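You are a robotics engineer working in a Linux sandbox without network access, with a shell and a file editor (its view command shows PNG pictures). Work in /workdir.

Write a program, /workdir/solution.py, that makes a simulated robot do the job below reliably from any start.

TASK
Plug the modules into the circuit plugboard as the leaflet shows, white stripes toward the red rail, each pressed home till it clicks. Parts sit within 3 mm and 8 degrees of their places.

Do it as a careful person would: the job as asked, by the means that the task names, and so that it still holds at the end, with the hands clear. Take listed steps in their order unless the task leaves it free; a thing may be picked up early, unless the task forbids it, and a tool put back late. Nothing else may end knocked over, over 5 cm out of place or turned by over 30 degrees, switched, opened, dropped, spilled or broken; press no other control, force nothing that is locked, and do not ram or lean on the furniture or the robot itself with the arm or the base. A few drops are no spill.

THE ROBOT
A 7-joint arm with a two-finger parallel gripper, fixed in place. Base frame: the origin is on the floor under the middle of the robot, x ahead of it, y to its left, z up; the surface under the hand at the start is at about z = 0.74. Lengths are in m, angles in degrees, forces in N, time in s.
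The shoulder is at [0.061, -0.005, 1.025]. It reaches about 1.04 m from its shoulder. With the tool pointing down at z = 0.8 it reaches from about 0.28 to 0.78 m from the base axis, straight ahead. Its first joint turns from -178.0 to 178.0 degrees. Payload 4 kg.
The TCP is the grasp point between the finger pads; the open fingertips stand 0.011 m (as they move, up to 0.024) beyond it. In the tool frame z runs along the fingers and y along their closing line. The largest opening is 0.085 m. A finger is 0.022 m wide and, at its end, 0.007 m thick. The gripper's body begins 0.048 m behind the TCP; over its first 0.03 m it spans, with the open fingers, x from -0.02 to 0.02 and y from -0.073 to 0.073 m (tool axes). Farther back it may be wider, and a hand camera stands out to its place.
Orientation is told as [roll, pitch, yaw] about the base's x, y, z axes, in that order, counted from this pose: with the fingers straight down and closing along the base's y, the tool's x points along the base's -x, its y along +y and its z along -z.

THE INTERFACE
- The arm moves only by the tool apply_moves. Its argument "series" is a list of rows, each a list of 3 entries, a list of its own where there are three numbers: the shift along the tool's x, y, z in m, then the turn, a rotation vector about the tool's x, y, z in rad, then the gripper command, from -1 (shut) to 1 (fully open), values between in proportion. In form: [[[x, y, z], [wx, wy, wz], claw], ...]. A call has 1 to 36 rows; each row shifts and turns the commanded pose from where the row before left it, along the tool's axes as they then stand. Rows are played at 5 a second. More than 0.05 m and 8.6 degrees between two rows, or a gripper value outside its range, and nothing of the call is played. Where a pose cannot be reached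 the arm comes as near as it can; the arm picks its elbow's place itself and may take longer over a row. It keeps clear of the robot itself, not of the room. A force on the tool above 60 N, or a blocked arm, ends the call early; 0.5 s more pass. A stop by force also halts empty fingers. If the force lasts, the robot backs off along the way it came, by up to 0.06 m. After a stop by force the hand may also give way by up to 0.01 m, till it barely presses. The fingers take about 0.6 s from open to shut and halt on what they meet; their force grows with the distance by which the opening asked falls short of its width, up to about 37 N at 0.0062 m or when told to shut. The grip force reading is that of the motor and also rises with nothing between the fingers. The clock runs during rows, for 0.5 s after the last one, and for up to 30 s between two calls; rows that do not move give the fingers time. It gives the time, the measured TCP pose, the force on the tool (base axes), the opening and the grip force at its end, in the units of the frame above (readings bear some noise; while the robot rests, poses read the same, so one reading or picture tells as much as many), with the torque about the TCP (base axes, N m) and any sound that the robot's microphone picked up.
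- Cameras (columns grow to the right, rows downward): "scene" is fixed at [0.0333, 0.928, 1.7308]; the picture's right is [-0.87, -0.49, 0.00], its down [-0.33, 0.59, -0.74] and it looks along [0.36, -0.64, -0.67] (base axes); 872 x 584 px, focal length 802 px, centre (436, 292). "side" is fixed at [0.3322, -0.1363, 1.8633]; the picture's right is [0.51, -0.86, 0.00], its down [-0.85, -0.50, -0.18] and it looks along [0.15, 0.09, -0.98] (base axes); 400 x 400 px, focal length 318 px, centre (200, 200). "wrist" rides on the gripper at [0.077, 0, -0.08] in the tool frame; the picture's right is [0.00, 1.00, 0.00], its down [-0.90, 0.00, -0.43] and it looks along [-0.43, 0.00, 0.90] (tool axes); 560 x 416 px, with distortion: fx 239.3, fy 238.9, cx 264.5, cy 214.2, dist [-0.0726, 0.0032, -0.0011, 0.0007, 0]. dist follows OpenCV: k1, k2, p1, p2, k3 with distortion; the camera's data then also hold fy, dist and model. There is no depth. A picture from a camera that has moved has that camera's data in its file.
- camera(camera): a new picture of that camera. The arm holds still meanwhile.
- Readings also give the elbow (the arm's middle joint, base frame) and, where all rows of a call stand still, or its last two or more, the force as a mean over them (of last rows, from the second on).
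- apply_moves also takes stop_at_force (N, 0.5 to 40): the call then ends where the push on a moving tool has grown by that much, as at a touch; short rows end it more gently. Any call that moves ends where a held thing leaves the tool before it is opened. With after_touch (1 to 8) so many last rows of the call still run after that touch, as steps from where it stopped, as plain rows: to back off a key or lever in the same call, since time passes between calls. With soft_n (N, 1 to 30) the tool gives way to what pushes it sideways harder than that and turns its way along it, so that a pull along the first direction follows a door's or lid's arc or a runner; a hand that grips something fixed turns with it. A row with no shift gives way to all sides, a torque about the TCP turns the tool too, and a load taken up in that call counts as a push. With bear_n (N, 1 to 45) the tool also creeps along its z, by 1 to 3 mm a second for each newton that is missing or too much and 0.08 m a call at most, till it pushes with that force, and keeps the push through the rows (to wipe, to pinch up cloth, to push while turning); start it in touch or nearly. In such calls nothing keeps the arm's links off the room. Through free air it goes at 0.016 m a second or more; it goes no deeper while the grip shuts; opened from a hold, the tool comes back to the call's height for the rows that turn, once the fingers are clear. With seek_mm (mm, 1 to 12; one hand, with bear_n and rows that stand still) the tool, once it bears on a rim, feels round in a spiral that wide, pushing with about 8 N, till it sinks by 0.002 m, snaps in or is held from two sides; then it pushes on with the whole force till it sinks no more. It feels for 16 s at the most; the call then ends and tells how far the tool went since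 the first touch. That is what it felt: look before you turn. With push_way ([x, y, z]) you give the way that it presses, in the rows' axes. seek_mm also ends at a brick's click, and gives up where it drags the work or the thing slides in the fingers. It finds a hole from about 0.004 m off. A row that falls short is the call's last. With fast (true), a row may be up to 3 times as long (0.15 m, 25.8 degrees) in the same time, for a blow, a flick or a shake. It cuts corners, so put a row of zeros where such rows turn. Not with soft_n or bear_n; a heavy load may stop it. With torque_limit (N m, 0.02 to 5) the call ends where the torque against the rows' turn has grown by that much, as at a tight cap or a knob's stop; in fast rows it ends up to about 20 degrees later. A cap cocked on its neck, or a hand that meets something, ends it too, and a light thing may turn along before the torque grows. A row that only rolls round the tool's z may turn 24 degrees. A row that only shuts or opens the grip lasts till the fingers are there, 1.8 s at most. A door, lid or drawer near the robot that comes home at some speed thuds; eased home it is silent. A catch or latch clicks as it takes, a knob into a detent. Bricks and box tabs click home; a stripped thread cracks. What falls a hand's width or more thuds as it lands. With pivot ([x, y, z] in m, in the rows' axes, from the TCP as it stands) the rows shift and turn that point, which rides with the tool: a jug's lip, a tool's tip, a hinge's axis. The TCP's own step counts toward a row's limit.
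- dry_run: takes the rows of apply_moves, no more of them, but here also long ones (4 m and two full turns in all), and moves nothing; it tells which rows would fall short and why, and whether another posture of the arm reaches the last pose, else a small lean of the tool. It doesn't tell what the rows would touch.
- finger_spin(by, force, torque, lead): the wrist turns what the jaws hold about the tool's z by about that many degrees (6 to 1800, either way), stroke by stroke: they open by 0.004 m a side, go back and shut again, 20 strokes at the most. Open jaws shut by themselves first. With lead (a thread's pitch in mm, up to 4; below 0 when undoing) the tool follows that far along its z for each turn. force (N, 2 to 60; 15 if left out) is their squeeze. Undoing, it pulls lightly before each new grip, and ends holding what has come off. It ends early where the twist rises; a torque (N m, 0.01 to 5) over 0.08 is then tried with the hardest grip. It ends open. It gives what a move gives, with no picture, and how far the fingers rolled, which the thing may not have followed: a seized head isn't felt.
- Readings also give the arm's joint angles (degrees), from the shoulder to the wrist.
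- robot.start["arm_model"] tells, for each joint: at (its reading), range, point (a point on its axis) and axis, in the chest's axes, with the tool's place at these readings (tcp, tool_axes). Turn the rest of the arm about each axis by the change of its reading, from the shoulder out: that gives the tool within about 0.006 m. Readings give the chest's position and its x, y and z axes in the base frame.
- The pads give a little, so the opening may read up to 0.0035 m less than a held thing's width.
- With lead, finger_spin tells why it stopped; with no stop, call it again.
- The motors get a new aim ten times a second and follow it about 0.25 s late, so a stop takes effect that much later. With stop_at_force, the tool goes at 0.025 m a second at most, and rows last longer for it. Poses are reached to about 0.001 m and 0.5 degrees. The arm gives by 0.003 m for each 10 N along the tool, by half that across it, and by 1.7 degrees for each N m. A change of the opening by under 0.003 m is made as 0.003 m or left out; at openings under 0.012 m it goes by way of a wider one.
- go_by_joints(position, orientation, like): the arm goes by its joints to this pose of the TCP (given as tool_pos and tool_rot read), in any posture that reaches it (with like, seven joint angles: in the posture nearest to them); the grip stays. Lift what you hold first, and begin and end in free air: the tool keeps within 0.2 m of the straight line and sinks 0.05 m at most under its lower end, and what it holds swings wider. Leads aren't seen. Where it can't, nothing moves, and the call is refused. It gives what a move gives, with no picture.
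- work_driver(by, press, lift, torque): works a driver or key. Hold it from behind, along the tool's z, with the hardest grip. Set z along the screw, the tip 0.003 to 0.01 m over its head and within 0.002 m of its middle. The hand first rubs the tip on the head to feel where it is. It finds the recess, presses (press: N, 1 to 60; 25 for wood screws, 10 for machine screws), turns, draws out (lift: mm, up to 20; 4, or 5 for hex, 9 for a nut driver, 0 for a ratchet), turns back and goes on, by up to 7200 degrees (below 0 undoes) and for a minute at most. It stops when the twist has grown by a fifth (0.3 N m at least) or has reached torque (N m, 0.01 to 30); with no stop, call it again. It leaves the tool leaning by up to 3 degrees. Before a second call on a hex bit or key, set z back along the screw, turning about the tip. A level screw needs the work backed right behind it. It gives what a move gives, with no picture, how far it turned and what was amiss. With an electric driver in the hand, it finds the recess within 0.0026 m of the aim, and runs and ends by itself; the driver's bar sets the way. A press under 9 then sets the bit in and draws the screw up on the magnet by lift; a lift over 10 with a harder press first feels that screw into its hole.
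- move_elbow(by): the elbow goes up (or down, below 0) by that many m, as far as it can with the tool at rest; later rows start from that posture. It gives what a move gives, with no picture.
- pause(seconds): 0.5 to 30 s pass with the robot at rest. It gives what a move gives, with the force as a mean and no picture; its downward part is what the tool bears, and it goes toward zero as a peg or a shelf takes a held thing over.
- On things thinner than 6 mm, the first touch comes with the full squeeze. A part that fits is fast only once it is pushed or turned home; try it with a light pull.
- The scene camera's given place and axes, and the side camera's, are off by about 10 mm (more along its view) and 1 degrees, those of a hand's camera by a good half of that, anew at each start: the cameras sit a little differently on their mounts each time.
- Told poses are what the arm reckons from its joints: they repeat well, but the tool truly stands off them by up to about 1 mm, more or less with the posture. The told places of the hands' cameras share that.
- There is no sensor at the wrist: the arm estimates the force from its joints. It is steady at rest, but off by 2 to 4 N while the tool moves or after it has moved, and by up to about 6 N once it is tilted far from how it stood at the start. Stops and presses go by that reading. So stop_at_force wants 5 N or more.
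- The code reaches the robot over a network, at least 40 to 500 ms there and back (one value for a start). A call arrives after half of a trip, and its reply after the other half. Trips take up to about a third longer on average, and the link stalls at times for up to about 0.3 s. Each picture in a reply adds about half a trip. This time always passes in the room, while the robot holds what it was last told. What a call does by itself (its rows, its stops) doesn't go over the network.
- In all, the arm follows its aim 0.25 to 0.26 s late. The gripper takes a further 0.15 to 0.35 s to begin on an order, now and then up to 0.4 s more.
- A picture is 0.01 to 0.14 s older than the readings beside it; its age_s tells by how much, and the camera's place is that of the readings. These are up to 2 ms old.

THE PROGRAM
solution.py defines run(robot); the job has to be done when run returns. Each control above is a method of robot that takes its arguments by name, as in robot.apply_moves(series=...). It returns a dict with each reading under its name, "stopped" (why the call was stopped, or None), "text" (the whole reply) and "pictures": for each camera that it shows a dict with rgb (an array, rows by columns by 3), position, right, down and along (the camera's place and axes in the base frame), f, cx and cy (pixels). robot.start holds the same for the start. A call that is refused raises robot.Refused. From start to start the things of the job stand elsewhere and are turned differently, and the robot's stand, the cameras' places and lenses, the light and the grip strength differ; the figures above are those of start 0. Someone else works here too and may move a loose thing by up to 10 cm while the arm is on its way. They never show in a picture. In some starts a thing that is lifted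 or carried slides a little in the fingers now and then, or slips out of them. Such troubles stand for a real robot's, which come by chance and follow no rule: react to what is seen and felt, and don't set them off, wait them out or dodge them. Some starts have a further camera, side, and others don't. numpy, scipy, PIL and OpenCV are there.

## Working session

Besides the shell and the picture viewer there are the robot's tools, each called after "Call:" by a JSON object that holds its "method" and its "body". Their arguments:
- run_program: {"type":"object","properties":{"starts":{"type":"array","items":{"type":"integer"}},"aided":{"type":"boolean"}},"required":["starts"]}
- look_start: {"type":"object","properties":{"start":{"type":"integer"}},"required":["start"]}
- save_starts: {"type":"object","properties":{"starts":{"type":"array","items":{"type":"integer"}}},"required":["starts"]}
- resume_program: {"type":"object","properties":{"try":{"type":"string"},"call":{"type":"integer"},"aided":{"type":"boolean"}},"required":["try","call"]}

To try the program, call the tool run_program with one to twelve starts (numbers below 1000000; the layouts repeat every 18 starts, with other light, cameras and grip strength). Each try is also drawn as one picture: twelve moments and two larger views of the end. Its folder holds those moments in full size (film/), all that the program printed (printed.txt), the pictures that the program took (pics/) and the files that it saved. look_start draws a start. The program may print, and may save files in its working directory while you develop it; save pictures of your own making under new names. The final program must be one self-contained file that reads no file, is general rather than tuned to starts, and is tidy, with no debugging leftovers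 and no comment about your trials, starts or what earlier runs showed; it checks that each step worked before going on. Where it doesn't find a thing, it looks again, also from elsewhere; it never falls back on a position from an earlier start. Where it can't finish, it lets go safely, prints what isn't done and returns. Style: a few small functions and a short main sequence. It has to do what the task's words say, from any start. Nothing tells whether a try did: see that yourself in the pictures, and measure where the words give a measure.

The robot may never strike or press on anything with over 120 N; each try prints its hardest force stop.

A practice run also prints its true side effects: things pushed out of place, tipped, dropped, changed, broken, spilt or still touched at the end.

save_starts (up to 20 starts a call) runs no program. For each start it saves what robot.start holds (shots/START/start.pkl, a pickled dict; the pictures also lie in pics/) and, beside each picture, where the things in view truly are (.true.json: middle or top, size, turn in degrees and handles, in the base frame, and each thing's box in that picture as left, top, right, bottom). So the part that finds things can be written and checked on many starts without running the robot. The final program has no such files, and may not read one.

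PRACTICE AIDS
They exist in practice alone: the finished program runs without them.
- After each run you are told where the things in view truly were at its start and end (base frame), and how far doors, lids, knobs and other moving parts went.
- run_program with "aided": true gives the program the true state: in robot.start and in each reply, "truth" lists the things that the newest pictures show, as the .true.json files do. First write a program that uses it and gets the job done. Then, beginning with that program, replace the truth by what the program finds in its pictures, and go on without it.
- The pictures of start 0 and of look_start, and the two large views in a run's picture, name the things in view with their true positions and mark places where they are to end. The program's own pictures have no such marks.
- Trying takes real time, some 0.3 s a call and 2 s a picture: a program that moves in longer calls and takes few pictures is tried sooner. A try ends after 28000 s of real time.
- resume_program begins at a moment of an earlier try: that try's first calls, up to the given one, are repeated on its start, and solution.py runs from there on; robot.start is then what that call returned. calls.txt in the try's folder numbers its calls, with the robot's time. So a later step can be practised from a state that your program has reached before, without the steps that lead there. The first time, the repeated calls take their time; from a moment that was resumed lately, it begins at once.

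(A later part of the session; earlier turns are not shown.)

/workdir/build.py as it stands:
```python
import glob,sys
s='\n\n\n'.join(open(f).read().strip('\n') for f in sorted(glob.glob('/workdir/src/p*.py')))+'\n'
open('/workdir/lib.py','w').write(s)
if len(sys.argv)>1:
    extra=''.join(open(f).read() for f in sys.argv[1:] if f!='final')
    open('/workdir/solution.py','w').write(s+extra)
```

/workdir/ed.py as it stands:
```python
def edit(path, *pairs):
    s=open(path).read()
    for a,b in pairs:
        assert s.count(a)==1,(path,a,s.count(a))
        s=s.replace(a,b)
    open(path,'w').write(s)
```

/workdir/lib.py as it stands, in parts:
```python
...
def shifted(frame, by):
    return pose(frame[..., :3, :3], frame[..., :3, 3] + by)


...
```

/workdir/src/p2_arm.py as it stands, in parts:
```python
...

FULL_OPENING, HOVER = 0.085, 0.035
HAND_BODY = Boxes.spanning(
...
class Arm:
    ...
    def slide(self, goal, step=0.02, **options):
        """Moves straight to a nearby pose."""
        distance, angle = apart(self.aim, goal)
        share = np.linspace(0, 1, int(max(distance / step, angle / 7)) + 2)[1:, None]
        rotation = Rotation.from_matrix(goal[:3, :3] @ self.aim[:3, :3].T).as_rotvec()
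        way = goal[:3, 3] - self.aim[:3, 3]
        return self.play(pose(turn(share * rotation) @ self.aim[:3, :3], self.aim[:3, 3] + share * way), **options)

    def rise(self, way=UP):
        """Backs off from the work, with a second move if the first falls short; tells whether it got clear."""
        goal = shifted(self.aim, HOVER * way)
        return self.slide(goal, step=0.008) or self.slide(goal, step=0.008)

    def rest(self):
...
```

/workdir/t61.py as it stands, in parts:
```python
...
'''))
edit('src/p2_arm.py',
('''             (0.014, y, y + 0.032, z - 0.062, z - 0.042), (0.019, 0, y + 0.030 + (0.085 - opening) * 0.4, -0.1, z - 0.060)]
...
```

Call:
{"method": "run_program", "body": {"starts": [134,135,139,141,142,143,126,128,136,140,127,133]}}

```text
start 134: the program ran to its end; ended at 872 s after 595 calls; force stops 0; side effects: none; picture: runs/026_start134/film.png
truly, at the start (base frame, m): circuit plugboard middle [0.647, 0.023, 0.755], turned -87.0 degrees; fuse module middle [0.604, 0.274, 0.766], turned -89.0 degrees; link module middle [0.614, -0.412, 0.757], turned 91.0 degrees; link module middle [0.598, -0.185, 0.76], turned -90.0 degrees; blue resistor module middle [0.533, 0.338, 0.766], turned -89.0 degrees; red lamp module middle [0.674, 0.275, 0.769], turned -89.0 degrees; diode module middle [0.532, 0.403, 0.766], turned -89.0 degrees; beige resistor module middle [0.481, -0.462, 0.759], turned 168.0 degrees; yellow lamp module middle [0.534, 0.273, 0.769], turned -89.0 degrees; link module middle [0.595, -0.235, 0.765], turned -90.0 degrees; beige resistor module middle [0.596, 0.475, 0.76], turned 91.0 degrees; green lamp module middle [0.782, -0.227, 0.756], turned 0.0 degrees; diode module middle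 [0.525, -0.365, 0.766], turned -90.0 degrees; blue resistor module middle [0.413, -0.371, 0.751], turned -177.0 degrees; orange lamp module middle [0.603, 0.339, 0.769], turned -89.0 degrees; left module tray middle [0.623, 0.34, 0.75], turned -89.0 degrees
truly, at the end (base frame, m): circuit plugboard middle [0.647, 0.023, 0.755], turned -87.0 degrees; fuse module middle [0.699, 0.141, 0.775], turned -87.0 degrees; link module middle [0.702, 0.083, 0.775], turned -87.0 degrees; link module middle [0.707, -0.032, 0.774], turned -87.0 degrees; blue resistor module middle [0.644, 0.081, 0.775], turned 93.0 degrees; red lamp module middle [0.586, 0.078, 0.778], turned -87.0 degrees; diode module middle [0.711, -0.09, 0.775], turned -87.0 degrees; beige resistor module middle [0.647, 0.023, 0.775], turned 93.0 degrees; yellow lamp module middle [0.589, 0.02, 0.778], turned -87.0 degrees; link module middle [0.641, 0.139, 0.774], turned -87.0 degrees; beige resistor module middle [0.65, -0.035, 0.775], turned -87.0 degrees; green lamp module middle [0.592, -0.038, 0.778], turned -87.0 degrees; diode module middle [0.705, 0.025, 0.775], turned -87.0 degrees; blue resistor module middle [0.653, -0.093, 0.775], turned -87.0 degrees; orange lamp module middle [0.595, -0.096, 0.778], turned -87.0 degrees; left module tray middle [0.623, 0.339, 0.75], turned -89.0 degrees
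All modules are plugged in and sit home.

start 135: the program ran to its end; ended at 982 s after 656 calls; force stops 1, the hardest at 60 N; side effects: none; picture: runs/026_start135/film.png
truly, at the start (base frame, m): circuit plugboard middle [0.611, -0.035, 0.755], turned -93.0 degrees; fuse module middle [0.762, 0.215, 0.764], turned 169.0 degrees; link module middle [0.582, -0.495, 0.752], turned 110.0 degrees; link module middle [0.665, -0.285, 0.765], turned -90.0 degrees; blue resistor module middle [0.402, 0.398, 0.751], turned -12.0 degrees; red lamp module middle [0.67, 0.221, 0.769], turned -91.0 degrees; diode module middle [0.518, 0.412, 0.762], turned -85.0 degrees; beige resistor module middle [0.419, -0.221, 0.751], turned 87.0 degrees; yellow lamp module middle [0.53, 0.223, 0.769], turned -91.0 degrees; link module middle [0.777, -0.303, 0.759], turned 0.0 degrees; beige resistor module middle [0.72, 0.485, 0.758], turned -19.0 degrees; green lamp module middle [0.595, -0.415, 0.769], turned 90.0 degrees; diode module middle [0.525, -0.415, 0.766], turned -90.0 degrees; blue resistor module middle [0.525, -0.35, 0.766], turned -90.0 degrees; orange lamp module middle [0.571, 0.172, 0.759], turned -91.0 degrees
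truly, at the end (base frame, m): circuit plugboard middle [0.61, -0.035, 0.755], turned -93.0 degrees; fuse module middle [0.674, 0.078, 0.775], turned 87.0 degrees; link module middle [0.671, 0.02, 0.774], turned 87.0 degrees; link module middle [0.617, 0.081, 0.774], turned -93.0 degrees; blue resistor module middle [0.604, -0.151, 0.775], turned -93.0 degrees; red lamp module middle [0.556, 0.026, 0.778], turned -93.0 degrees; diode module middle [0.662, -0.154, 0.775], turned -93.0 degrees; beige resistor module middle [0.61, -0.035, 0.775], turned -93.0 degrees; yellow lamp module middle [0.552, -0.032, 0.778], turned -93.0 degrees; link module middle [0.665, -0.096, 0.774], turned -93.0 degrees; beige resistor module middle [0.607, -0.093, 0.775], turned 87.0 degrees; green lamp module middle [0.549, -0.09, 0.778], turned -93.0 degrees; diode module middle [0.668, -0.038, 0.775], turned -93.0 degrees; blue resistor module middle [0.614, 0.023, 0.775], turned -93.0 degrees; orange lamp module middle [0.546, -0.147, 0.778], turned -93.0 degrees; left module tray middle [0.621, 0.286, 0.75], turned -91.0 degrees
Step 7: the beige resistor isn't where it was.
All modules are plugged in and sit home.

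start 139: the program ran to its end; ended at 806 s after 593 calls; force stops 0; side effects: none; picture: runs/026_start139/film.png
truly, at the start (base frame, m): circuit plugboard middle [0.676, 0.052, 0.755], turned -91.0 degrees; fuse module middle [0.609, 0.274, 0.756], turned -154.0 degrees; link module middle [0.836, -0.181, 0.759], turned -6.0 degrees; link module middle [0.653, -0.135, 0.759], turned 90.0 degrees; blue resistor module middle [0.575, 0.39, 0.766], turned -90.0 degrees; red lamp module middle [0.715, 0.325, 0.769], turned -90.0 degrees; diode module middle [0.575, 0.455, 0.766], turned -90.0 degrees; beige resistor module middle [0.505, -0.055, 0.758], turned -162.0 degrees; yellow lamp module middle [0.575, 0.325, 0.769], turned -90.0 degrees; link module middle [0.645, -0.185, 0.765], turned -90.0 degrees; beige resistor module middle [0.711, 0.567, 0.751], turned 23.0 degrees; green lamp module middle [0.672, -0.396, 0.752], turned -100.0 degrees; diode module middle [0.575, -0.315, 0.766], turned -90.0 degrees; blue resistor module middle [0.575, -0.25, 0.766], turned -90.0 degrees; orange lamp module middle [0.645, 0.39, 0.769], turned -90.0 degrees; right module tray middle [0.665, -0.25, 0.75], turned -90.0 degrees
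truly, at the end (base frame, m): circuit plugboard middle [0.676, 0.052, 0.755], turned -91.0 degrees; fuse module middle [0.736, 0.168, 0.775], turned -91.0 degrees; link module middle [0.734, -0.006, 0.775], turned -91.0 degrees; link module middle [0.735, 0.11, 0.774], turned 89.0 degrees; blue resistor module middle [0.675, -0.064, 0.775], turned -91.0 degrees; red lamp module middle [0.619, 0.111, 0.778], turned -91.0 degrees; diode module middle [0.734, 0.052, 0.775], turned -91.0 degrees; beige resistor module middle [0.675, -0.006, 0.775], turned -91.0 degrees; yellow lamp module middle [0.618, 0.053, 0.778], turned -91.0 degrees; link module middle [0.678, 0.168, 0.775], turned -91.0 degrees; beige resistor module middle [0.676, 0.052, 0.775], turned -91.0 degrees; green lamp module middle [0.617, -0.005, 0.778], turned -91.0 degrees; diode module middle [0.733, -0.064, 0.775], turned -91.0 degrees; blue resistor module middle [0.677, 0.11, 0.775], turned -91.0 degrees; orange lamp module middle [0.617, -0.063, 0.778], turned -91.0 degrees; right module tray middle [0.665, -0.25, 0.75], turned -90.0 degrees
All modules are plugged in and sit home.

start 141: the program ran to its end; ended at 1038 s after 638 calls; force stops 1, the hardest at 60 N; side effects: none; picture: runs/026_start141/film.png
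truly, at the start (base frame, m): circuit plugboard middle [0.66, 0.063, 0.755], turned -89.0 degrees; fuse module middle [0.595, 0.325, 0.766], turned -90.0 degrees; link module middle [0.595, -0.25, 0.765], turned -90.0 degrees; link module middle [0.665, -0.185, 0.765], turned -90.0 degrees; blue resistor module middle [0.525, 0.39, 0.766], turned -90.0 degrees; red lamp module middle [0.672, 0.5, 0.768], turned -164.0 degrees; diode module middle [0.385, 0.533, 0.758], turned 75.0 degrees; beige resistor module middle [0.45, -0.111, 0.751], turned 15.0 degrees; yellow lamp module middle [0.525, 0.325, 0.769], turned -90.0 degrees; link module middle [0.595, -0.185, 0.765], turned -90.0 degrees; beige resistor module middle [0.543, 0.567, 0.751], turned 147.0 degrees; green lamp module middle [0.571, -0.118, 0.762], turned -90.0 degrees; diode module middle [0.466, -0.345, 0.762], turned 179.0 degrees; blue resistor module middle [0.525, -0.25, 0.766], turned -90.0 degrees; orange lamp module middle [0.557, 0.253, 0.762], turned -104.0 degrees; right module tray middle [0.615, -0.25, 0.75], turned -90.0 degrees
truly, at the end (base frame, m): circuit plugboard middle [0.659, 0.063, 0.755], turned -89.0 degrees; fuse module middle [0.716, 0.18, 0.775], turned -89.0 degrees; link module middle [0.717, 0.122, 0.774], turned -89.0 degrees; link module middle [0.658, 0.179, 0.774], turned -89.0 degrees; blue resistor module middle [0.659, 0.121, 0.775], turned 91.0 degrees; red lamp module middle [0.601, 0.12, 0.778], turned -89.0 degrees; diode module middle [0.719, -0.052, 0.775], turned -89.0 degrees; beige resistor module middle [0.66, 0.005, 0.775], turned -89.0 degrees; yellow lamp module middle [0.602, 0.062, 0.778], turned -89.0 degrees; link module middle [0.718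, 0.006, 0.774], turned -89.0 degrees; beige resistor module middle [0.66, 0.063, 0.775], turned -89.0 degrees; green lamp module middle [0.602, 0.004, 0.778], turned -89.0 degrees; diode module middle [0.718, 0.064, 0.775], turned -89.0 degrees; blue resistor module middle [0.661, -0.053, 0.775], turned 91.0 degrees; orange lamp module middle [0.603, -0.054, 0.778], turned -89.0 degrees; left module tray middle [0.615, 0.39, 0.75], turned -90.0 degrees
truly, parts that move: sandwich press switch turns from -7 (shut) to 7 (open) degrees: -7 at the start, -7 to -7 on the way, -7 at the end
Step 9: the green lamp isn't under the fingers.
All modules are plugged in and sit home.

start 142: the program ran to its end; ended at 1049 s after 669 calls; force stops 1, the hardest at 60 N; side effects: none; picture: runs/026_start142/film.png
truly, at the start (base frame, m): circuit plugboard middle [0.615, -0.011, 0.755], turned -90.0 degrees; fuse module middle [0.781, 0.183, 0.758], turned 174.0 degrees; link module middle [0.634, -0.468, 0.761], turned -90.0 degrees; link module middle [0.665, -0.285, 0.765], turned -90.0 degrees; blue resistor module middle [0.525, 0.29, 0.766], turned -90.0 degrees; red lamp module middle [0.665, 0.225, 0.769], turned -90.0 degrees; diode module middle [0.379, 0.405, 0.758], turned 76.0 degrees; beige resistor module middle [0.525, -0.285, 0.766], turned 90.0 degrees; yellow lamp module middle [0.525, 0.225, 0.769], turned -90.0 degrees; link module middle [0.595, -0.285, 0.765], turned -90.0 degrees; beige resistor module middle [0.685, 0.45, 0.751], turned 159.0 degrees; green lamp module middle [0.566, -0.236, 0.767], turned 82.0 degrees; diode module middle [0.525, -0.415, 0.766], turned -90.0 degrees; blue resistor module middle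 [0.525, -0.35, 0.766], turned -90.0 degrees; orange lamp module middle [0.606, 0.406, 0.759], turned 90.0 degrees; left module tray middle [0.615, 0.29, 0.75], turned -90.0 degrees
truly, at the end (base frame, m): circuit plugboard middle [0.614, -0.011, 0.755], turned -90.0 degrees; fuse module middle [0.673, 0.105, 0.775], turned 90.0 degrees; link module middle [0.672, -0.069, 0.775], turned 90.0 degrees; link module middle [0.615, 0.105, 0.774], turned -90.0 degrees; blue resistor module middle [0.614, 0.047, 0.775], turned 90.0 degrees; red lamp module middle [0.557, 0.047, 0.778], turned -90.0 degrees; diode module middle [0.672, -0.127, 0.775], turned -90.0 degrees; beige resistor module middle [0.614, -0.011, 0.775], turned -90.0 degrees; yellow lamp module middle [0.556, -0.011, 0.778], turned -90.0 degrees; link module middle [0.673, 0.047, 0.774], turned -90.0 degrees; beige resistor module middle [0.614, -0.069, 0.775], turned -90.0 degrees; green lamp module middle [0.556, -0.069, 0.778], turned -90.0 degrees; diode module middle [0.672, -0.011, 0.775], turned -90.0 degrees; blue resistor module middle [0.614, -0.127, 0.775], turned 90.0 degrees; orange lamp module middle [0.556, -0.127, 0.778], turned -90.0 degrees; left module tray middle [0.615, 0.29, 0.75], turned -90.0 degrees
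truly, parts that move: black player clock key slides from 0 (shut) to 3 (open) mm: -0 at the start, -0 to -0 on the way, -0 at the end
Step 11: the link isn't where it was.
All modules are plugged in and sit home.

start 143: the program ran to its end; ended at 1648 s after 880 calls; force stops 0; side effects: none; picture: runs/026_start143/film.png
truly, at the start (base frame, m): circuit plugboard middle [0.691, 0.067, 0.755], turned -90.0 degrees; fuse module middle [0.683, 0.507, 0.76], turned 90.0 degrees; link module middle [0.805, -0.13, 0.762], turned -177.0 degrees; link module middle [0.715, -0.185, 0.765], turned -90.0 degrees; blue resistor module middle [0.575, 0.39, 0.766], turned -90.0 degrees; red lamp module middle [0.802, 0.28, 0.76], turned 180.0 degrees; diode module middle [0.474, 0.491, 0.751], turned 103.0 degrees; beige resistor module middle [0.524, -0.13, 0.762], turned 168.0 degrees; yellow lamp module middle [0.575, 0.325, 0.769], turned -90.0 degrees; link module middle [0.645, -0.185, 0.765], turned -90.0 degrees; beige resistor module middle [0.645, 0.564, 0.751], turned 59.0 degrees; green lamp module middle [0.636, -0.375, 0.762], turned -89.0 degrees; diode module middle [0.474, -0.327, 0.751], turned -174.0 degrees; blue resistor module middle [0.575, -0.25, 0.766], turned -90.0 degrees; orange lamp module middle [0.62, 0.275, 0.767], turned 110.0 degrees; right module tray middle [0.665, -0.25, 0.75], turned -90.0 degrees
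truly, at the end (base frame, m): circuit plugboard middle [0.691, 0.068, 0.755], turned -90.0 degrees; fuse module middle [0.749, 0.184, 0.775], turned -90.0 degrees; link module middle [0.749, 0.01, 0.775], turned -90.0 degrees; link module middle [0.749, 0.126, 0.774], turned 90.0 degrees; blue resistor module middle [0.691, -0.048, 0.775], turned 90.0 degrees; red lamp module middle [0.633, 0.126, 0.778], turned -90.0 degrees; diode module middle [0.749, 0.068, 0.775], turned -90.0 degrees; beige resistor module middle [0.691, 0.068, 0.775], turned 90.0 degrees; yellow lamp module middle [0.633, 0.068, 0.778], turned -90.0 degrees; link module middle [0.691, 0.184, 0.774], turned -90.0 degrees; beige resistor module middle [0.691, 0.01, 0.775], turned -90.0 degrees; green lamp module middle [0.633, 0.01, 0.778], turned -90.0 degrees; diode module middle [0.749, -0.048, 0.775], turned -90.0 degrees; blue resistor module middle [0.691, 0.126, 0.775], turned -90.0 degrees; orange lamp module middle [0.633, -0.048, 0.778], turned -90.0 degrees
truly, parts that move: sandwich press switch turns from -7 (shut) to 7 (open) degrees: -7 at the start, -7 to -7 on the way, -7 at the end
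Step 2: the move ended early: stopped in row 28: the held thing left the tool.
Step 5: the move ended early: stopped in row 5: the held thing left the tool.
Step 5: the fingers don't get clear.
Step 5: the move ended early: it fell short.
All modules are plugged in and sit home.

start 126: the program ran to its end; ended at 939 s after 548 calls; force stops 0; side effects: none; picture: runs/026_start126/film.png
truly, at the start (base frame, m): circuit plugboard middle [0.622, -0.017, 0.755], turned -88.0 degrees; fuse module middle [0.595, 0.225, 0.766], turned -90.0 degrees; link module middle [0.595, -0.35, 0.765], turned -90.0 degrees; link module middle [0.568, -0.205, 0.759], turned 172.0 degrees; blue resistor module middle [0.476, 0.393, 0.764], turned 174.0 degrees; red lamp module middle [0.778, 0.239, 0.755], turned 0.0 degrees; diode module middle [0.525, 0.355, 0.766], turned -90.0 degrees; beige resistor module middle [0.514, -0.212, 0.752], turned 85.0 degrees; yellow lamp module middle [0.525, 0.225, 0.769], turned -90.0 degrees; link module middle [0.605, -0.471, 0.756], turned -96.0 degrees; beige resistor module middle [0.668, 0.406, 0.764], turned 112.0 degrees; green lamp module middle [0.595, -0.415, 0.769], turned 90.0 degrees; diode module middle [0.525, -0.415, 0.766], turned -90.0 degrees; blue resistor module middle [0.525, -0.35, 0.766], turned -90.0 degrees; orange lamp module middle [0.631, 0.483, 0.751], turned 48.0 degrees; left module tray middle [0.615, 0.29, 0.75], turned -90.0 degrees
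truly, at the end (base frame, m): circuit plugboard middle [0.621, -0.017, 0.755], turned -88.0 degrees; fuse module middle [0.676, 0.101, 0.775], turned -88.0 degrees; link module middle [0.618, 0.099, 0.774], turned -88.0 degrees; link module middle [0.678, 0.043, 0.774], turned -88.0 degrees; blue resistor module middle [0.626, -0.133, 0.775], turned 92.0 degrees; red lamp module middle [0.562, 0.039, 0.778], turned -88.0 degrees; diode module middle [0.684, -0.131, 0.775], turned -88.0 degrees; beige resistor module middle [0.624, -0.075, 0.775], turned -88.0 degrees; yellow lamp module middle [0.564, -0.019, 0.778], turned -88.0 degrees; link module middle [0.681, -0.073, 0.774], turned -88.0 degrees; beige resistor module middle [0.622, -0.017, 0.775], turned 92.0 degrees; green lamp module middle [0.566, -0.077, 0.778], turned -88.0 degrees; diode module middle [0.68, -0.015, 0.775], turned -88.0 degrees; blue resistor module middle [0.62, 0.041, 0.775], turned -88.0 degrees; orange lamp module middle [0.568, -0.135, 0.778], turned -88.0 degrees; left module tray middle [0.615, 0.29, 0.75], turned -90.0 degrees
All modules are plugged in and sit home.

start 128: the program ran to its end; ended at 1272 s after 695 calls; force stops 0; side effects: none; picture: runs/026_start128/film.png
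truly, at the start (base frame, m): circuit plugboard middle [0.683, 0.024, 0.755], turned -95.0 degrees; fuse module middle [0.647, 0.287, 0.766], turned -91.0 degrees; link module middle [0.645, -0.3, 0.765], turned -90.0 degrees; link module middle [0.827, -0.264, 0.752], turned -4.0 degrees; blue resistor module middle [0.579, 0.354, 0.766], turned -91.0 degrees; red lamp module middle [0.635, 0.237, 0.76], turned -92.0 degrees; diode module middle [0.568, 0.47, 0.756], turned 100.0 degrees; beige resistor module middle [0.442, -0.42, 0.751], turned 169.0 degrees; yellow lamp module middle [0.577, 0.289, 0.769], turned -91.0 degrees; link module middle [0.655, -0.15, 0.759], turned 150.0 degrees; beige resistor module middle [0.65, 0.417, 0.766], turned 89.0 degrees; green lamp module middle [0.606, -0.415, 0.767], turned 58.0 degrees; diode module middle [0.575, -0.365, 0.766], turned -90.0 degrees; blue resistor module middle [0.489, -0.359, 0.751], turned 101.0 degrees; orange lamp module middle [0.678, 0.468, 0.76], turned 89.0 degrees; right module tray middle [0.665, -0.3, 0.75], turned -90.0 degrees
truly, at the end (base frame, m): circuit plugboard middle [0.682, 0.022, 0.755], turned -95.0 degrees; fuse module middle [0.749, 0.133, 0.775], turned -95.0 degrees; link module middle [0.691, 0.138, 0.774], turned -95.0 degrees; link module middle [0.744, 0.076, 0.774], turned -95.0 degrees; blue resistor module middle [0.687, 0.08, 0.775], turned 85.0 degrees; red lamp module middle [0.629, 0.085, 0.778], turned -95.0 degrees; diode module middle [0.73, -0.098, 0.775], turned -95.0 degrees; beige resistor module middle [0.677, -0.035, 0.775], turned -95.0 degrees; yellow lamp module middle [0.624, 0.027, 0.778], turned -95.0 degrees; link module middle [0.735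, -0.04, 0.774], turned -95.0 degrees; beige resistor module middle [0.682, 0.022, 0.775], turned -95.0 degrees; green lamp module middle [0.62, -0.031, 0.778], turned -95.0 degrees; diode module middle [0.739, 0.018, 0.775], turned -95.0 degrees; blue resistor module middle [0.673, -0.093, 0.775], turned -95.0 degrees; orange lamp module middle [0.615, -0.089, 0.778], turned -95.0 degrees
truly, parts that move: sandwich press switch turns from -7 (shut) to 7 (open) degrees: -7 at the start, -7 to -7 on the way, -7 at the end
All modules are plugged in and sit home.

start 136: the program ran to its end; ended at 865 s after 618 calls; force stops 1, the hardest at 60 N; side effects: none; picture: runs/026_start136/film.png
truly, at the start (base frame, m): circuit plugboard middle [0.599, 0.077, 0.755], turned -89.0 degrees; fuse module middle [0.597, 0.508, 0.764], turned 73.0 degrees; link module middle [0.584, -0.136, 0.76], turned 90.0 degrees; link module middle [0.665, -0.185, 0.765], turned -90.0 degrees; blue resistor module middle [0.534, 0.393, 0.766], turned -90.0 degrees; red lamp module middle [0.543, 0.25, 0.756], turned -87.0 degrees; diode module middle [0.534, 0.458, 0.766], turned -90.0 degrees; beige resistor module middle [0.496, -0.108, 0.752], turned 71.0 degrees; yellow lamp module middle [0.534, 0.328, 0.769], turned -90.0 degrees; link module middle [0.566, -0.365, 0.76], turned 90.0 degrees; beige resistor module middle [0.666, 0.511, 0.76], turned -90.0 degrees; green lamp module middle [0.625, -0.368, 0.76], turned -90.0 degrees; diode module middle [0.525, -0.315, 0.766], turned -90.0 degrees; blue resistor module middle [0.525, -0.25, 0.766], turned -90.0 degrees; orange lamp module middle [0.604, 0.393, 0.769], turned -90.0 degrees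; sandwich press switch middle [0.52, -0.659, 0.928], turned to -7.0 degrees (shut -7.0, open 7.0)
truly, at the end (base frame, m): circuit plugboard middle [0.599, 0.077, 0.755], turned -89.0 degrees; fuse module middle [0.656, 0.193, 0.775], turned 91.0 degrees; link module middle [0.656, 0.135, 0.774], turned 91.0 degrees; link module middle [0.598, 0.193, 0.774], turned -89.0 degrees; blue resistor module middle [0.598, 0.135, 0.775], turned 91.0 degrees; red lamp module middle [0.54, 0.134, 0.778], turned -89.0 degrees; diode module middle [0.658, -0.039, 0.775], turned -89.0 degrees; beige resistor module middle [0.6, 0.019, 0.775], turned -89.0 degrees; yellow lamp module middle [0.54, 0.076, 0.778], turned -89.0 degrees; link module middle [0.658, 0.019, 0.774], turned -89.0 degrees; beige resistor module middle [0.599, 0.077, 0.775], turned -89.0 degrees; green lamp module middle [0.542, 0.018, 0.778], turned -89.0 degrees; diode module middle [0.657, 0.077, 0.775], turned -89.0 degrees; blue resistor module middle [0.601, -0.039, 0.775], turned 91.0 degrees; orange lamp module middle [0.543, -0.04, 0.778], turned -89.0 degrees; left module tray middle [0.624, 0.394, 0.75], turned -90.0 degrees
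truly, parts that move: sandwich press switch turns from -7 (shut) to 7 (open) degrees: -7 at the start, -7 to -7 on the way, -7 at the end
All modules are plugged in and sit home.

start 140: the program ran to its end; ended at 933 s after 642 calls; force stops 0; side effects: none; picture: runs/026_start140/film.png
truly, at the start (base frame, m): circuit plugboard middle [0.606, -0.006, 0.755], turned -10.0 degrees; fuse module middle [0.595, 0.275, 0.766], turned -90.0 degrees; link module middle [0.577, -0.19, 0.764], turned 18.0 degrees; link module middle [0.665, -0.235, 0.765], turned -90.0 degrees; blue resistor module middle [0.525, 0.34, 0.766], turned -90.0 degrees; red lamp module middle [0.571, 0.226, 0.768], turned 170.0 degrees; diode module middle [0.408, 0.44, 0.751], turned 81.0 degrees; beige resistor module middle [0.396, -0.368, 0.751], turned -114.0 degrees; yellow lamp module middle [0.525, 0.275, 0.769], turned -90.0 degrees; link module middle [0.595, -0.235, 0.765], turned -90.0 degrees; beige resistor module middle [0.684, 0.525, 0.758], turned -43.0 degrees; green lamp module middle [0.675, -0.45, 0.752], turned -123.0 degrees; diode module middle [0.525, -0.365, 0.766], turned -90.0 degrees; blue resistor module middle [0.525, -0.3, 0.766], turned -90.0 degrees; orange lamp module middle [0.595, 0.34, 0.769], turned -90.0 degrees; left module tray middle [0.615, 0.34, 0.75], turned -90.0 degrees
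truly, at the end (base frame, m): circuit plugboard middle [0.605, -0.007, 0.755], turned -9.0 degrees; fuse module middle [0.5, 0.069, 0.775], turned -9.0 degrees; link module middle [0.557, 0.06, 0.774], turned 171.0 degrees; link module middle [0.49, 0.011, 0.774], turned 171.0 degrees; blue resistor module middle [0.719, -0.026, 0.775], turned 171.0 degrees; red lamp module middle [0.538, -0.055, 0.778], turned -9.0 degrees; diode module middle [0.729, 0.032, 0.775], turned -9.0 degrees; beige resistor module middle [0.605, -0.007, 0.775], turned 171.0 degrees; yellow lamp module middle [0.596, -0.064, 0.778], turned -9.0 degrees; link module middle [0.671, 0.041, 0.774], turned 171.0 degrees; beige resistor module middle [0.662, -0.016, 0.775], turned -9.0 degrees; green lamp module middle [0.653, -0.074, 0.778], turned -9.0 degrees; diode module middle [0.614, 0.05, 0.775], turned -9.0 degrees; blue resistor module middle [0.548, 0.003, 0.775], turned 171.0 degrees; orange lamp module middle [0.71, -0.082, 0.778], turned -9.0 degrees; right module tray middle [0.615, -0.3, 0.75], turned -90.0 degrees
All modules are plugged in and sit home.

start 127: the program ran to its end; ended at 977 s after 712 calls; force stops 0; side effects: none; picture: runs/026_start127/film.png
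truly, at the start (base frame, m): circuit plugboard middle [0.615, -0.04, 0.755], turned -91.0 degrees; fuse module middle [0.785, 0.188, 0.758], turned -1.0 degrees; link module middle [0.776, -0.306, 0.76], turned 180.0 degrees; link module middle [0.665, -0.285, 0.765], turned -90.0 degrees; blue resistor module middle [0.497, 0.399, 0.765], turned -10.0 degrees; red lamp module middle [0.665, 0.225, 0.769], turned -90.0 degrees; diode module middle [0.525, 0.355, 0.766], turned -90.0 degrees; beige resistor module middle [0.376, -0.216, 0.751], turned -176.0 degrees; yellow lamp module middle [0.525, 0.225, 0.769], turned -90.0 degrees; link module middle [0.595, -0.285, 0.765], turned -90.0 degrees; beige resistor module middle [0.669, 0.413, 0.762], turned -90.0 degrees; green lamp module middle [0.577, -0.49, 0.752], turned -88.0 degrees; diode module middle [0.525, -0.415, 0.766], turned -90.0 degrees; blue resistor module middle [0.525, -0.35, 0.766], turned -90.0 degrees; orange lamp module middle [0.595, 0.29, 0.769], turned -90.0 degrees; empty can middle [0.045, -0.71, 0.957], turned 180.0 degrees
truly, at the end (base frame, m): circuit plugboard middle [0.613, -0.041, 0.755], turned -91.0 degrees; fuse module middle [0.675, 0.074, 0.775], turned 89.0 degrees; link module middle [0.67, -0.1, 0.774], turned 89.0 degrees; link module middle [0.617, 0.075, 0.774], turned -91.0 degrees; blue resistor module middle [0.611, -0.157, 0.775], turned 89.0 degrees; red lamp module middle [0.557, 0.019, 0.778], turned -91.0 degrees; diode module middle [0.672, -0.042, 0.775], turned -91.0 degrees; beige resistor module middle [0.614, -0.041, 0.775], turned -91.0 degrees; yellow lamp module middle [0.556, -0.039, 0.778], turned -91.0 degrees; link module middle [0.673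, 0.016, 0.774], turned 89.0 degrees; beige resistor module middle [0.612, -0.099, 0.775], turned 89.0 degrees; green lamp module middle [0.554, -0.097, 0.778], turned -91.0 degrees; diode module middle [0.668, -0.158, 0.775], turned -91.0 degrees; blue resistor module middle [0.615, 0.017, 0.775], turned 89.0 degrees; orange lamp module middle [0.553, -0.155, 0.778], turned -91.0 degrees; left module tray middle [0.615, 0.29, 0.75], turned -90.0 degrees
Step 7: the move ended early: stopped in row 16: the held thing left the tool.
Step 7: the move ended early: stopped in row 10: the held thing left the tool.
All modules are plugged in and sit home.

start 133: the program ran to its end; ended at 972 s after 649 calls; force stops 1, the hardest at 60 N; side effects: none; picture: runs/026_start133/film.png
truly, at the start (base frame, m): circuit plugboard middle [0.601, 0.068, 0.755], turned -91.0 degrees; fuse module middle [0.595, 0.325, 0.766], turned -90.0 degrees; link module middle [0.765, -0.185, 0.762], turned -180.0 degrees; link module middle [0.665, -0.185, 0.765], turned -90.0 degrees; blue resistor module middle [0.525, 0.39, 0.766], turned -90.0 degrees; red lamp module middle [0.785, 0.304, 0.757], turned -15.0 degrees; diode module middle [0.471, 0.499, 0.764], turned 160.0 degrees; beige resistor module middle [0.525, -0.185, 0.766], turned 90.0 degrees; yellow lamp module middle [0.525, 0.325, 0.769], turned -90.0 degrees; link module middle [0.552, -0.135, 0.76], turned 90.0 degrees; beige resistor module middle [0.624, 0.502, 0.757], turned 88.0 degrees; green lamp module middle [0.587, -0.417, 0.76], turned -38.0 degrees; diode module middle [0.525, -0.315, 0.766], turned -90.0 degrees; blue resistor module middle [0.525, -0.25, 0.766], turned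 -90.0 degrees; orange lamp module middle [0.595, 0.39, 0.769], turned -90.0 degrees; left module tray middle [0.615, 0.39, 0.75], turned -90.0 degrees
truly, at the end (base frame, m): circuit plugboard middle [0.599, 0.067, 0.755], turned -91.0 degrees; fuse module middle [0.661, 0.182, 0.775], turned 89.0 degrees; link module middle [0.656, 0.008, 0.774], turned 89.0 degrees; link module middle [0.603, 0.183, 0.774], turned -91.0 degrees; blue resistor module middle [0.601, 0.125, 0.775], turned 89.0 degrees; red lamp module middle [0.542, 0.127, 0.778], turned -91.0 degrees; diode module middle [0.655, -0.05, 0.775], turned -91.0 degrees; beige resistor module middle [0.6, 0.067, 0.775], turned 89.0 degrees; yellow lamp module middle [0.542, 0.069, 0.778], turned -91.0 degrees; link module middle [0.659, 0.124, 0.774], turned 89.0 degrees; beige resistor module middle [0.598, 0.009, 0.775], turned 89.0 degrees; green lamp module middle [0.54, 0.011, 0.778], turned -91.0 degrees; diode module middle [0.658, 0.066, 0.775], turned -91.0 degrees; blue resistor module middle [0.597, -0.049, 0.775], turned -91.0 degrees; orange lamp module middle [0.539, -0.047, 0.778], turned -91.0 degrees; left module tray middle [0.615, 0.39, 0.75], turned -90.0 degrees
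All modules are plugged in and sit home.
```

```bash
cd /workdir; python3 summ.py runs/026_start143 | head -32; python3 summ.py runs/026_start128 | head -18; for s in 135 141 142 127 126; do python3 summ.py runs/026_start$s | awk '/^##|survey|SETB|end |DRAG/'; done
```

```text
## runs/026_start143
  survey calls 0-45 pics 1-15 cpu 44.4 board [0.6918 0.067  0.7702] -90.0 boxes 21 holes 9 modules 14/14
1.link c45 t59: m98 T22 >slot h(-3,2,2°) snap m93
2.fuse c71 t128: m93 T40f6.1L16 >table90 m84 T38L30 >slotL60 h(0,5,18°) NOSNAP h(2,4,1°) m61 T38f4.3 >table90
    SETBACK in put call 124 pic 32: the move ended early: stopped in row 28: the held thing left the tool []
  survey calls 127-157 pics 33-42 cpu 33.1 board [0.6916 0.067  0.7702] -90.0 boxes 21 holes 10 modules 13/13
2.fuse c157 t285: m104 T38L30 >slotL60 h(-0,2,8°) NOSNAP h(-5,-1,24°) h m93 T38L31 >slotL60 h snap m59
3.red c213 t430: m100 T38L34(ev37) >slotL60 h snap m96
4.blue c239 t480: m99 T22 >slot h(-2,4,0°) snap m98
5.link c265 t527: m93 T22 >slot h
    SETBACK in put call 282 pic 70: the move ended early: stopped in row 5: the held thing left the tool []
    SETBACK in free_hand call 286 pic 70: the fingers don't get clear []
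    SETBACK in survey call 290 pic 70: the move ended early: it fell short []
  survey calls 291-321 pics 71-80 cpu 25.7 board [0.6916 0.0671 0.7702] -90.1 boxes 21 holes 12 modules 10/10
5.link c321 t601: m95 T38 >table90 m87 T38L40 >slotL50 h(3,5,10°) NOSNAP h h(13,8,2°) NOSNAP h m90(n2) T38(ev33) >table90 m89 T38L31 >slotL60 h(-1,6,2°) NOSNAP h m93(z5.8) PRESS+snap m64
6.yellow c430 t868: m101 T22 >slot h snap m108
7.beige c456 t913: m91 T38 >table90 m86 T38L30 >slotL60 h snap m97
8.diode c500 t993: m107 T38 >table90 m100 T38L40 >slotL50 h snap m95
9.green c544 t1077: m99 T38L30 >trayL60 h h m105 T22 >slot h snap m110
10.beige c590 t1162: m93 T38L20 >table122 m89(n3) T38L30 >slotL60 h snap m98
11.link c637 t1248: m71 T42f6.1 >table90 m89 T38L50 >slotL40 h snap m83
12.orange c681 t1332: m106 T38 >slot h NOSNAP h(-0,1,6°) m79(z5.4) PRESS+snap m89
13.blue c720 t1408: m102 T22 >slot h snap m99
14.diode c746 t1460: m115 T38L29 >trayL60 h h m111 T22 >slot h snap m90
14.diode c793 t1549: m105
13.blue c799 t1555: m100
12.orange c805 t1562: m92
11.link c811 t1568: m103
10.beige c817 t1574: m90
9.green c823 t1580: m97
8.diode c829 t1586: m107
7.beige c835 t1594: m90
## runs/026_start128
  survey calls 0-45 pics 1-15 cpu 103.6 board [0.6836 0.0243 0.7686] -94.6 boxes 21 holes 8 modules 14/14
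1.link c45 t58: m88 T22 >slot h snap m84
2.fuse c71 t133: m92 T22 >slot h snap m61
3.red c97 t174: m94 T42f12.7 >table90 m94 T38L40 >slotL50 h snap m107
4.blue c142 t265: m89 T22 >slot h snap m90
5.link c168 t318: m45 T38L37 >table122 m61 T38L30 >slotL60 h NOSNAP h m78(z6.1) PRESS+snap m68
6.yellow c226 t440: m99 T22 >slot h snap m79
7.beige c252 t484: m81(n4) T22 >slot h snap m81
8.diode c284 t541: m103 T22 >slot h snap m101
9.green c310 t588: m108 T38 >slot h NOSNAP h(-0,1,6°) m100(z5.4) PRESS+snap m78
10.beige c349 t660: m84 T38L40 >slotL50 h snap m73(z1.1)
11.link c377 t718: m40 T22 >table90 m65 T22L40 >trayL50 h(-2,1,4°) h m83 T22(ev34) >slot h snap m80
12.orange c441 t843: m91 T44f18.2L16 >table90L20 m81 T38L50(ev18) >slotL40 h(-3,2,1°) snap m84
13.blue c487 t942: m85 T38 >table90 m82 T38L30 >slotL60 h snap m96
14.diode c531 t1018: m93 T38 >table90 m105 T38L32 >trayL60 h(-0,-0,4°) h m100 T22 >slot h(-2,3,1°) snap m98
14.diode c595 t1140: m98
13.blue c601 t1146: m84
## runs/026_start135
  survey calls 0-45 pics 1-15 cpu 47.4 board [ 0.6108 -0.0349  0.7702] -93.3 boxes 21 holes 8 modules 14/14
    SETBACK in measure call 241 pic 60: the beige resistor isn't where it was [-9, -8]
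  survey calls 242-272 pics 61-70 cpu 18.8 board [ 0.6101 -0.0344  0.7702] -93.1 boxes 21 holes 12 modules 8/8
7.beige c272 t387: m89 DRAG m98 T38L30 >slotL60 h snap m96
  end 656 calls 163 pics 981.9 s, cpu 134
## runs/026_start141
  survey calls 0-45 pics 1-15 cpu 44.2 board [0.6602 0.0634 0.77  ] -89.1 boxes 21 holes 7 modules 14/14
    SETBACK in take call 343 pic 81: the green lamp isn't under the fingers [-4]
  survey calls 344-374 pics 82-91 cpu 26.9 board [0.6604 0.0633 0.77  ] -89.1 boxes 21 holes 12 modules 6/6
  end 638 calls 159 pics 1037.7 s, cpu 142
## runs/026_start142
  survey calls 0-45 pics 1-15 cpu 58.5 board [ 0.616  -0.012   0.7704] -90.3 boxes 21 holes 6 modules 14/14
    SETBACK in measure call 388 pic 92: the link isn't where it was [-9, -7]
  survey calls 389-419 pics 93-102 cpu 16.7 board [ 0.6156 -0.0122  0.7704] -90.2 boxes 21 holes 12 modules 4/4
  end 669 calls 166 pics 1049.1 s, cpu 149
## runs/026_start127
  survey calls 0-45 pics 1-15 cpu 46.0 board [ 0.6157 -0.0407  0.77  ] -91.3 boxes 21 holes 6 modules 14/14
    SETBACK in put call 239 pic 59: the move ended early: stopped in row 16: the held thing left the tool []
  survey calls 242-272 pics 60-69 cpu 96.8 board [ 0.6151 -0.041   0.77  ] -91.2 boxes 21 holes 11 modules 8/8
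    SETBACK in put call 286 pic 72: the move ended early: stopped in row 10: the held thing left the tool []
  survey calls 289-319 pics 73-82 cpu 19.4 board [ 0.6151 -0.0409  0.77  ] -91.2 boxes 21 holes 11 modules 8/8
  end 712 calls 177 pics 976.8 s, cpu 237
## runs/026_start126
  survey calls 0-45 pics 1-15 cpu 44.6 board [ 0.6221 -0.0166  0.7705] -88.2 boxes 21 holes 7 modules 14/14
  end 548 calls 136 pics 938.4 s, cpu 102
```

```bash
cd /workdir && grep -n "step 5 link" -A 32 runs/026_start143/log.txt | head -34 | cut -c1-260; sed -n '280,293p' runs/026_start143/calls.txt | cut -c1-420
```

```text
124:plug_in call 265 ======== step 5 link t=527
125-measure calls 265-271 pics 67-68 cpu 1.4 link [ 0.715  -0.1851  0.7708] yaw 90 tilt 0 ev [104, 93] off slot [ -35.1 -309.6   -9.4]
126-take call 271 w0.022 flaw 0.4 L0 at [ 0.715  -0.1851  0.7904]
127-    275 t541 8 {'stop_at_force': 8} [ 0.7146 -0.1856  0.7901] F [-0.7, 0.8, 0.5] gap 0.0363 0.0   
128-    276 t543 2 {} [ 0.7147 -0.1853  0.7906] F [-1.0, 0.5, 1.1] gap 0.022 47.7   
129-    277 t545 5 {} [ 0.7155 -0.1852  0.8263] F [0.4, -1.8, -1.0] gap 0.022 47.8   
130-take calls 271-277 pics 69-69 cpu 0.1 ev [75]
131-put call 277 goal [0.75   0.1245 0.7802] tilt 0 L0 tool [0.75   0.1245 0.7998]
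132-    279 t549 13 {} [0.7495 0.1245 0.8338] F [-0.4, -0.5, 0.0] gap 0.022 47.8   
133-measure_in_hand calls 279-280 pics 70-70 cpu 0.1 slid [-1.2 -0.   2.2] 3.1 board moved [-0.3  0.5  0. ] [0.7483 0.1245 0.812 ] yaw 90 tilt 3
134-    282 t554 34 {} [0.7469 0.1337 0.9204] F [-0.4, -1.6, 0.8] gap 0.0 34.7 stopped in row 5: the held thing left the tool; the commanded pose is now the measured one thud 
135-  SETBACK in put call 282 pic 70: the move ended early: stopped in row 5: the held thing left the tool []
136-free_hand call 282 FREE HAND
137-    283 t556 5 {} [0.7444 0.133  0.9548] F [1.0, 0.3, -0.1] gap 0.0 34.7   
138-    284 t558 2 {} [0.7444 0.133  0.9546] F [1.0, 0.3, -0.7] gap 0.0361 0.1   
139-  SETBACK in free_hand call 286 pic 70: the fingers don't get clear []
140-free_hand call 286 FREE HAND
141-  SETBACK in survey call 290 pic 70: the move ended early: it fell short []
142-free_hand call 290 FREE HAND
143-survey calls 291-321 pics 71-80 cpu 25.7 board [0.6916 0.0671 0.7702] -90.1 mount [ 0.0003 -0.0037 -0.0056] boxes 21 holes 12 modules 10/10
144:plug_in call 321 ======== step 5 link t=601
145-measure calls 321-327 pics 81-82 cpu 1.3 link [0.7496 0.0953 0.7803] yaw 9 tilt 90 ev [102, 95] off slot [  0.1 -29.8   0.2]
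146-take call 327 w0.038 flaw 0.5 L0 at [0.7497 0.0954 0.7986]
147-    331 t647 7 {'stop_at_force': 8} [0.7495 0.0947 0.7981] F [0.3, 1.0, 0.9] gap 0.0524 0.0   
148-    332 t649 2 {} [0.7493 0.0948 0.7988] F [0.3, 1.0, 1.0] gap 0.0381 48.0   
149-    333 t650 5 {} [0.7499 0.0952 0.8337] F [0.2, 0.2, -1.6] gap 0.0381 48.1   
150-take calls 327-333 pics 83-83 cpu 0.1 ev [92]
151-put call 333 goal [0.44   0.0672 0.751 ] tilt 90 L0 tool [0.44   0.0672 0.7693]
152-    335 t655 14 {} [0.4397 0.0674 0.804 ] F [-0.3, 0.4, 4.0] gap 0.0381 47.4   
153-    336 t657 6 {'stop_at_force': 12} [0.4399 0.0674 0.7771] F [0.1, 0.6, 1.2] gap 0.0381 47.7   
154-    337 t659 5 {'stop_at_force': 6} [0.4404 0.0672 0.769 ] F [0.2, 0.0, 4.4] gap 0.0381 48.1   
155-    338 t660 2 {} [0.4403 0.0668 0.7675] F [-0.6, -0.9, 1.9] gap 0.0528 0.0   
156-    341 t664 2 {} [0.4399 0.0857 0.835 ] F [-0.6, -1.4, -1.4] gap 0.0851 0.1   
157-measure calls 339-345 pics 84-85 cpu 1.2 link [0.4409 0.0684 0.7502] yaw 104 tilt 90 ev [95, 87] off slot [-308.7  -56.8  -29.9]
280 549.2 s camera
281 551.9 s dry_run
282 553.6 s apply_moves
283 555.8 s apply_moves
284 557.7 s apply_moves
285 558.8 s apply_moves
286 560.1 s apply_moves
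287 561.6 s apply_moves
288 562.8 s apply_moves
289 563.3 s dry_run
290 567.7 s apply_moves
291 569.6 s apply_moves
292 570.0 s dry_run
293 571.7 s apply_moves
```

```bash
cd /workdir && python3 - <<'E'
from ed import edit
edit('src/p2_arm.py',
('FULL_OPENING, HOVER = 0.085, 0.035','FULL_OPENING, HOVER, FREE_AIR = 0.085, 0.035, 0.88'),
('''        """Backs off from the work, with a second move if the first falls short; tells whether it got clear."""
        goal = shifted(self.aim, HOVER * way)
        return self.slide(goal, step=0.008) or self.slide(goal, step=0.008)
''','''        """Backs off from the work, with a second move if the first falls short; tells whether it is clear."""
        goal = shifted(self.aim, HOVER * way)
        return self.aim[2, 3] > FREE_AIR or self.slide(goal, step=0.008) or self.slide(goal, step=0.008)
'''))
E
python3 build.py devlog.py
```

```text
(no output)
```

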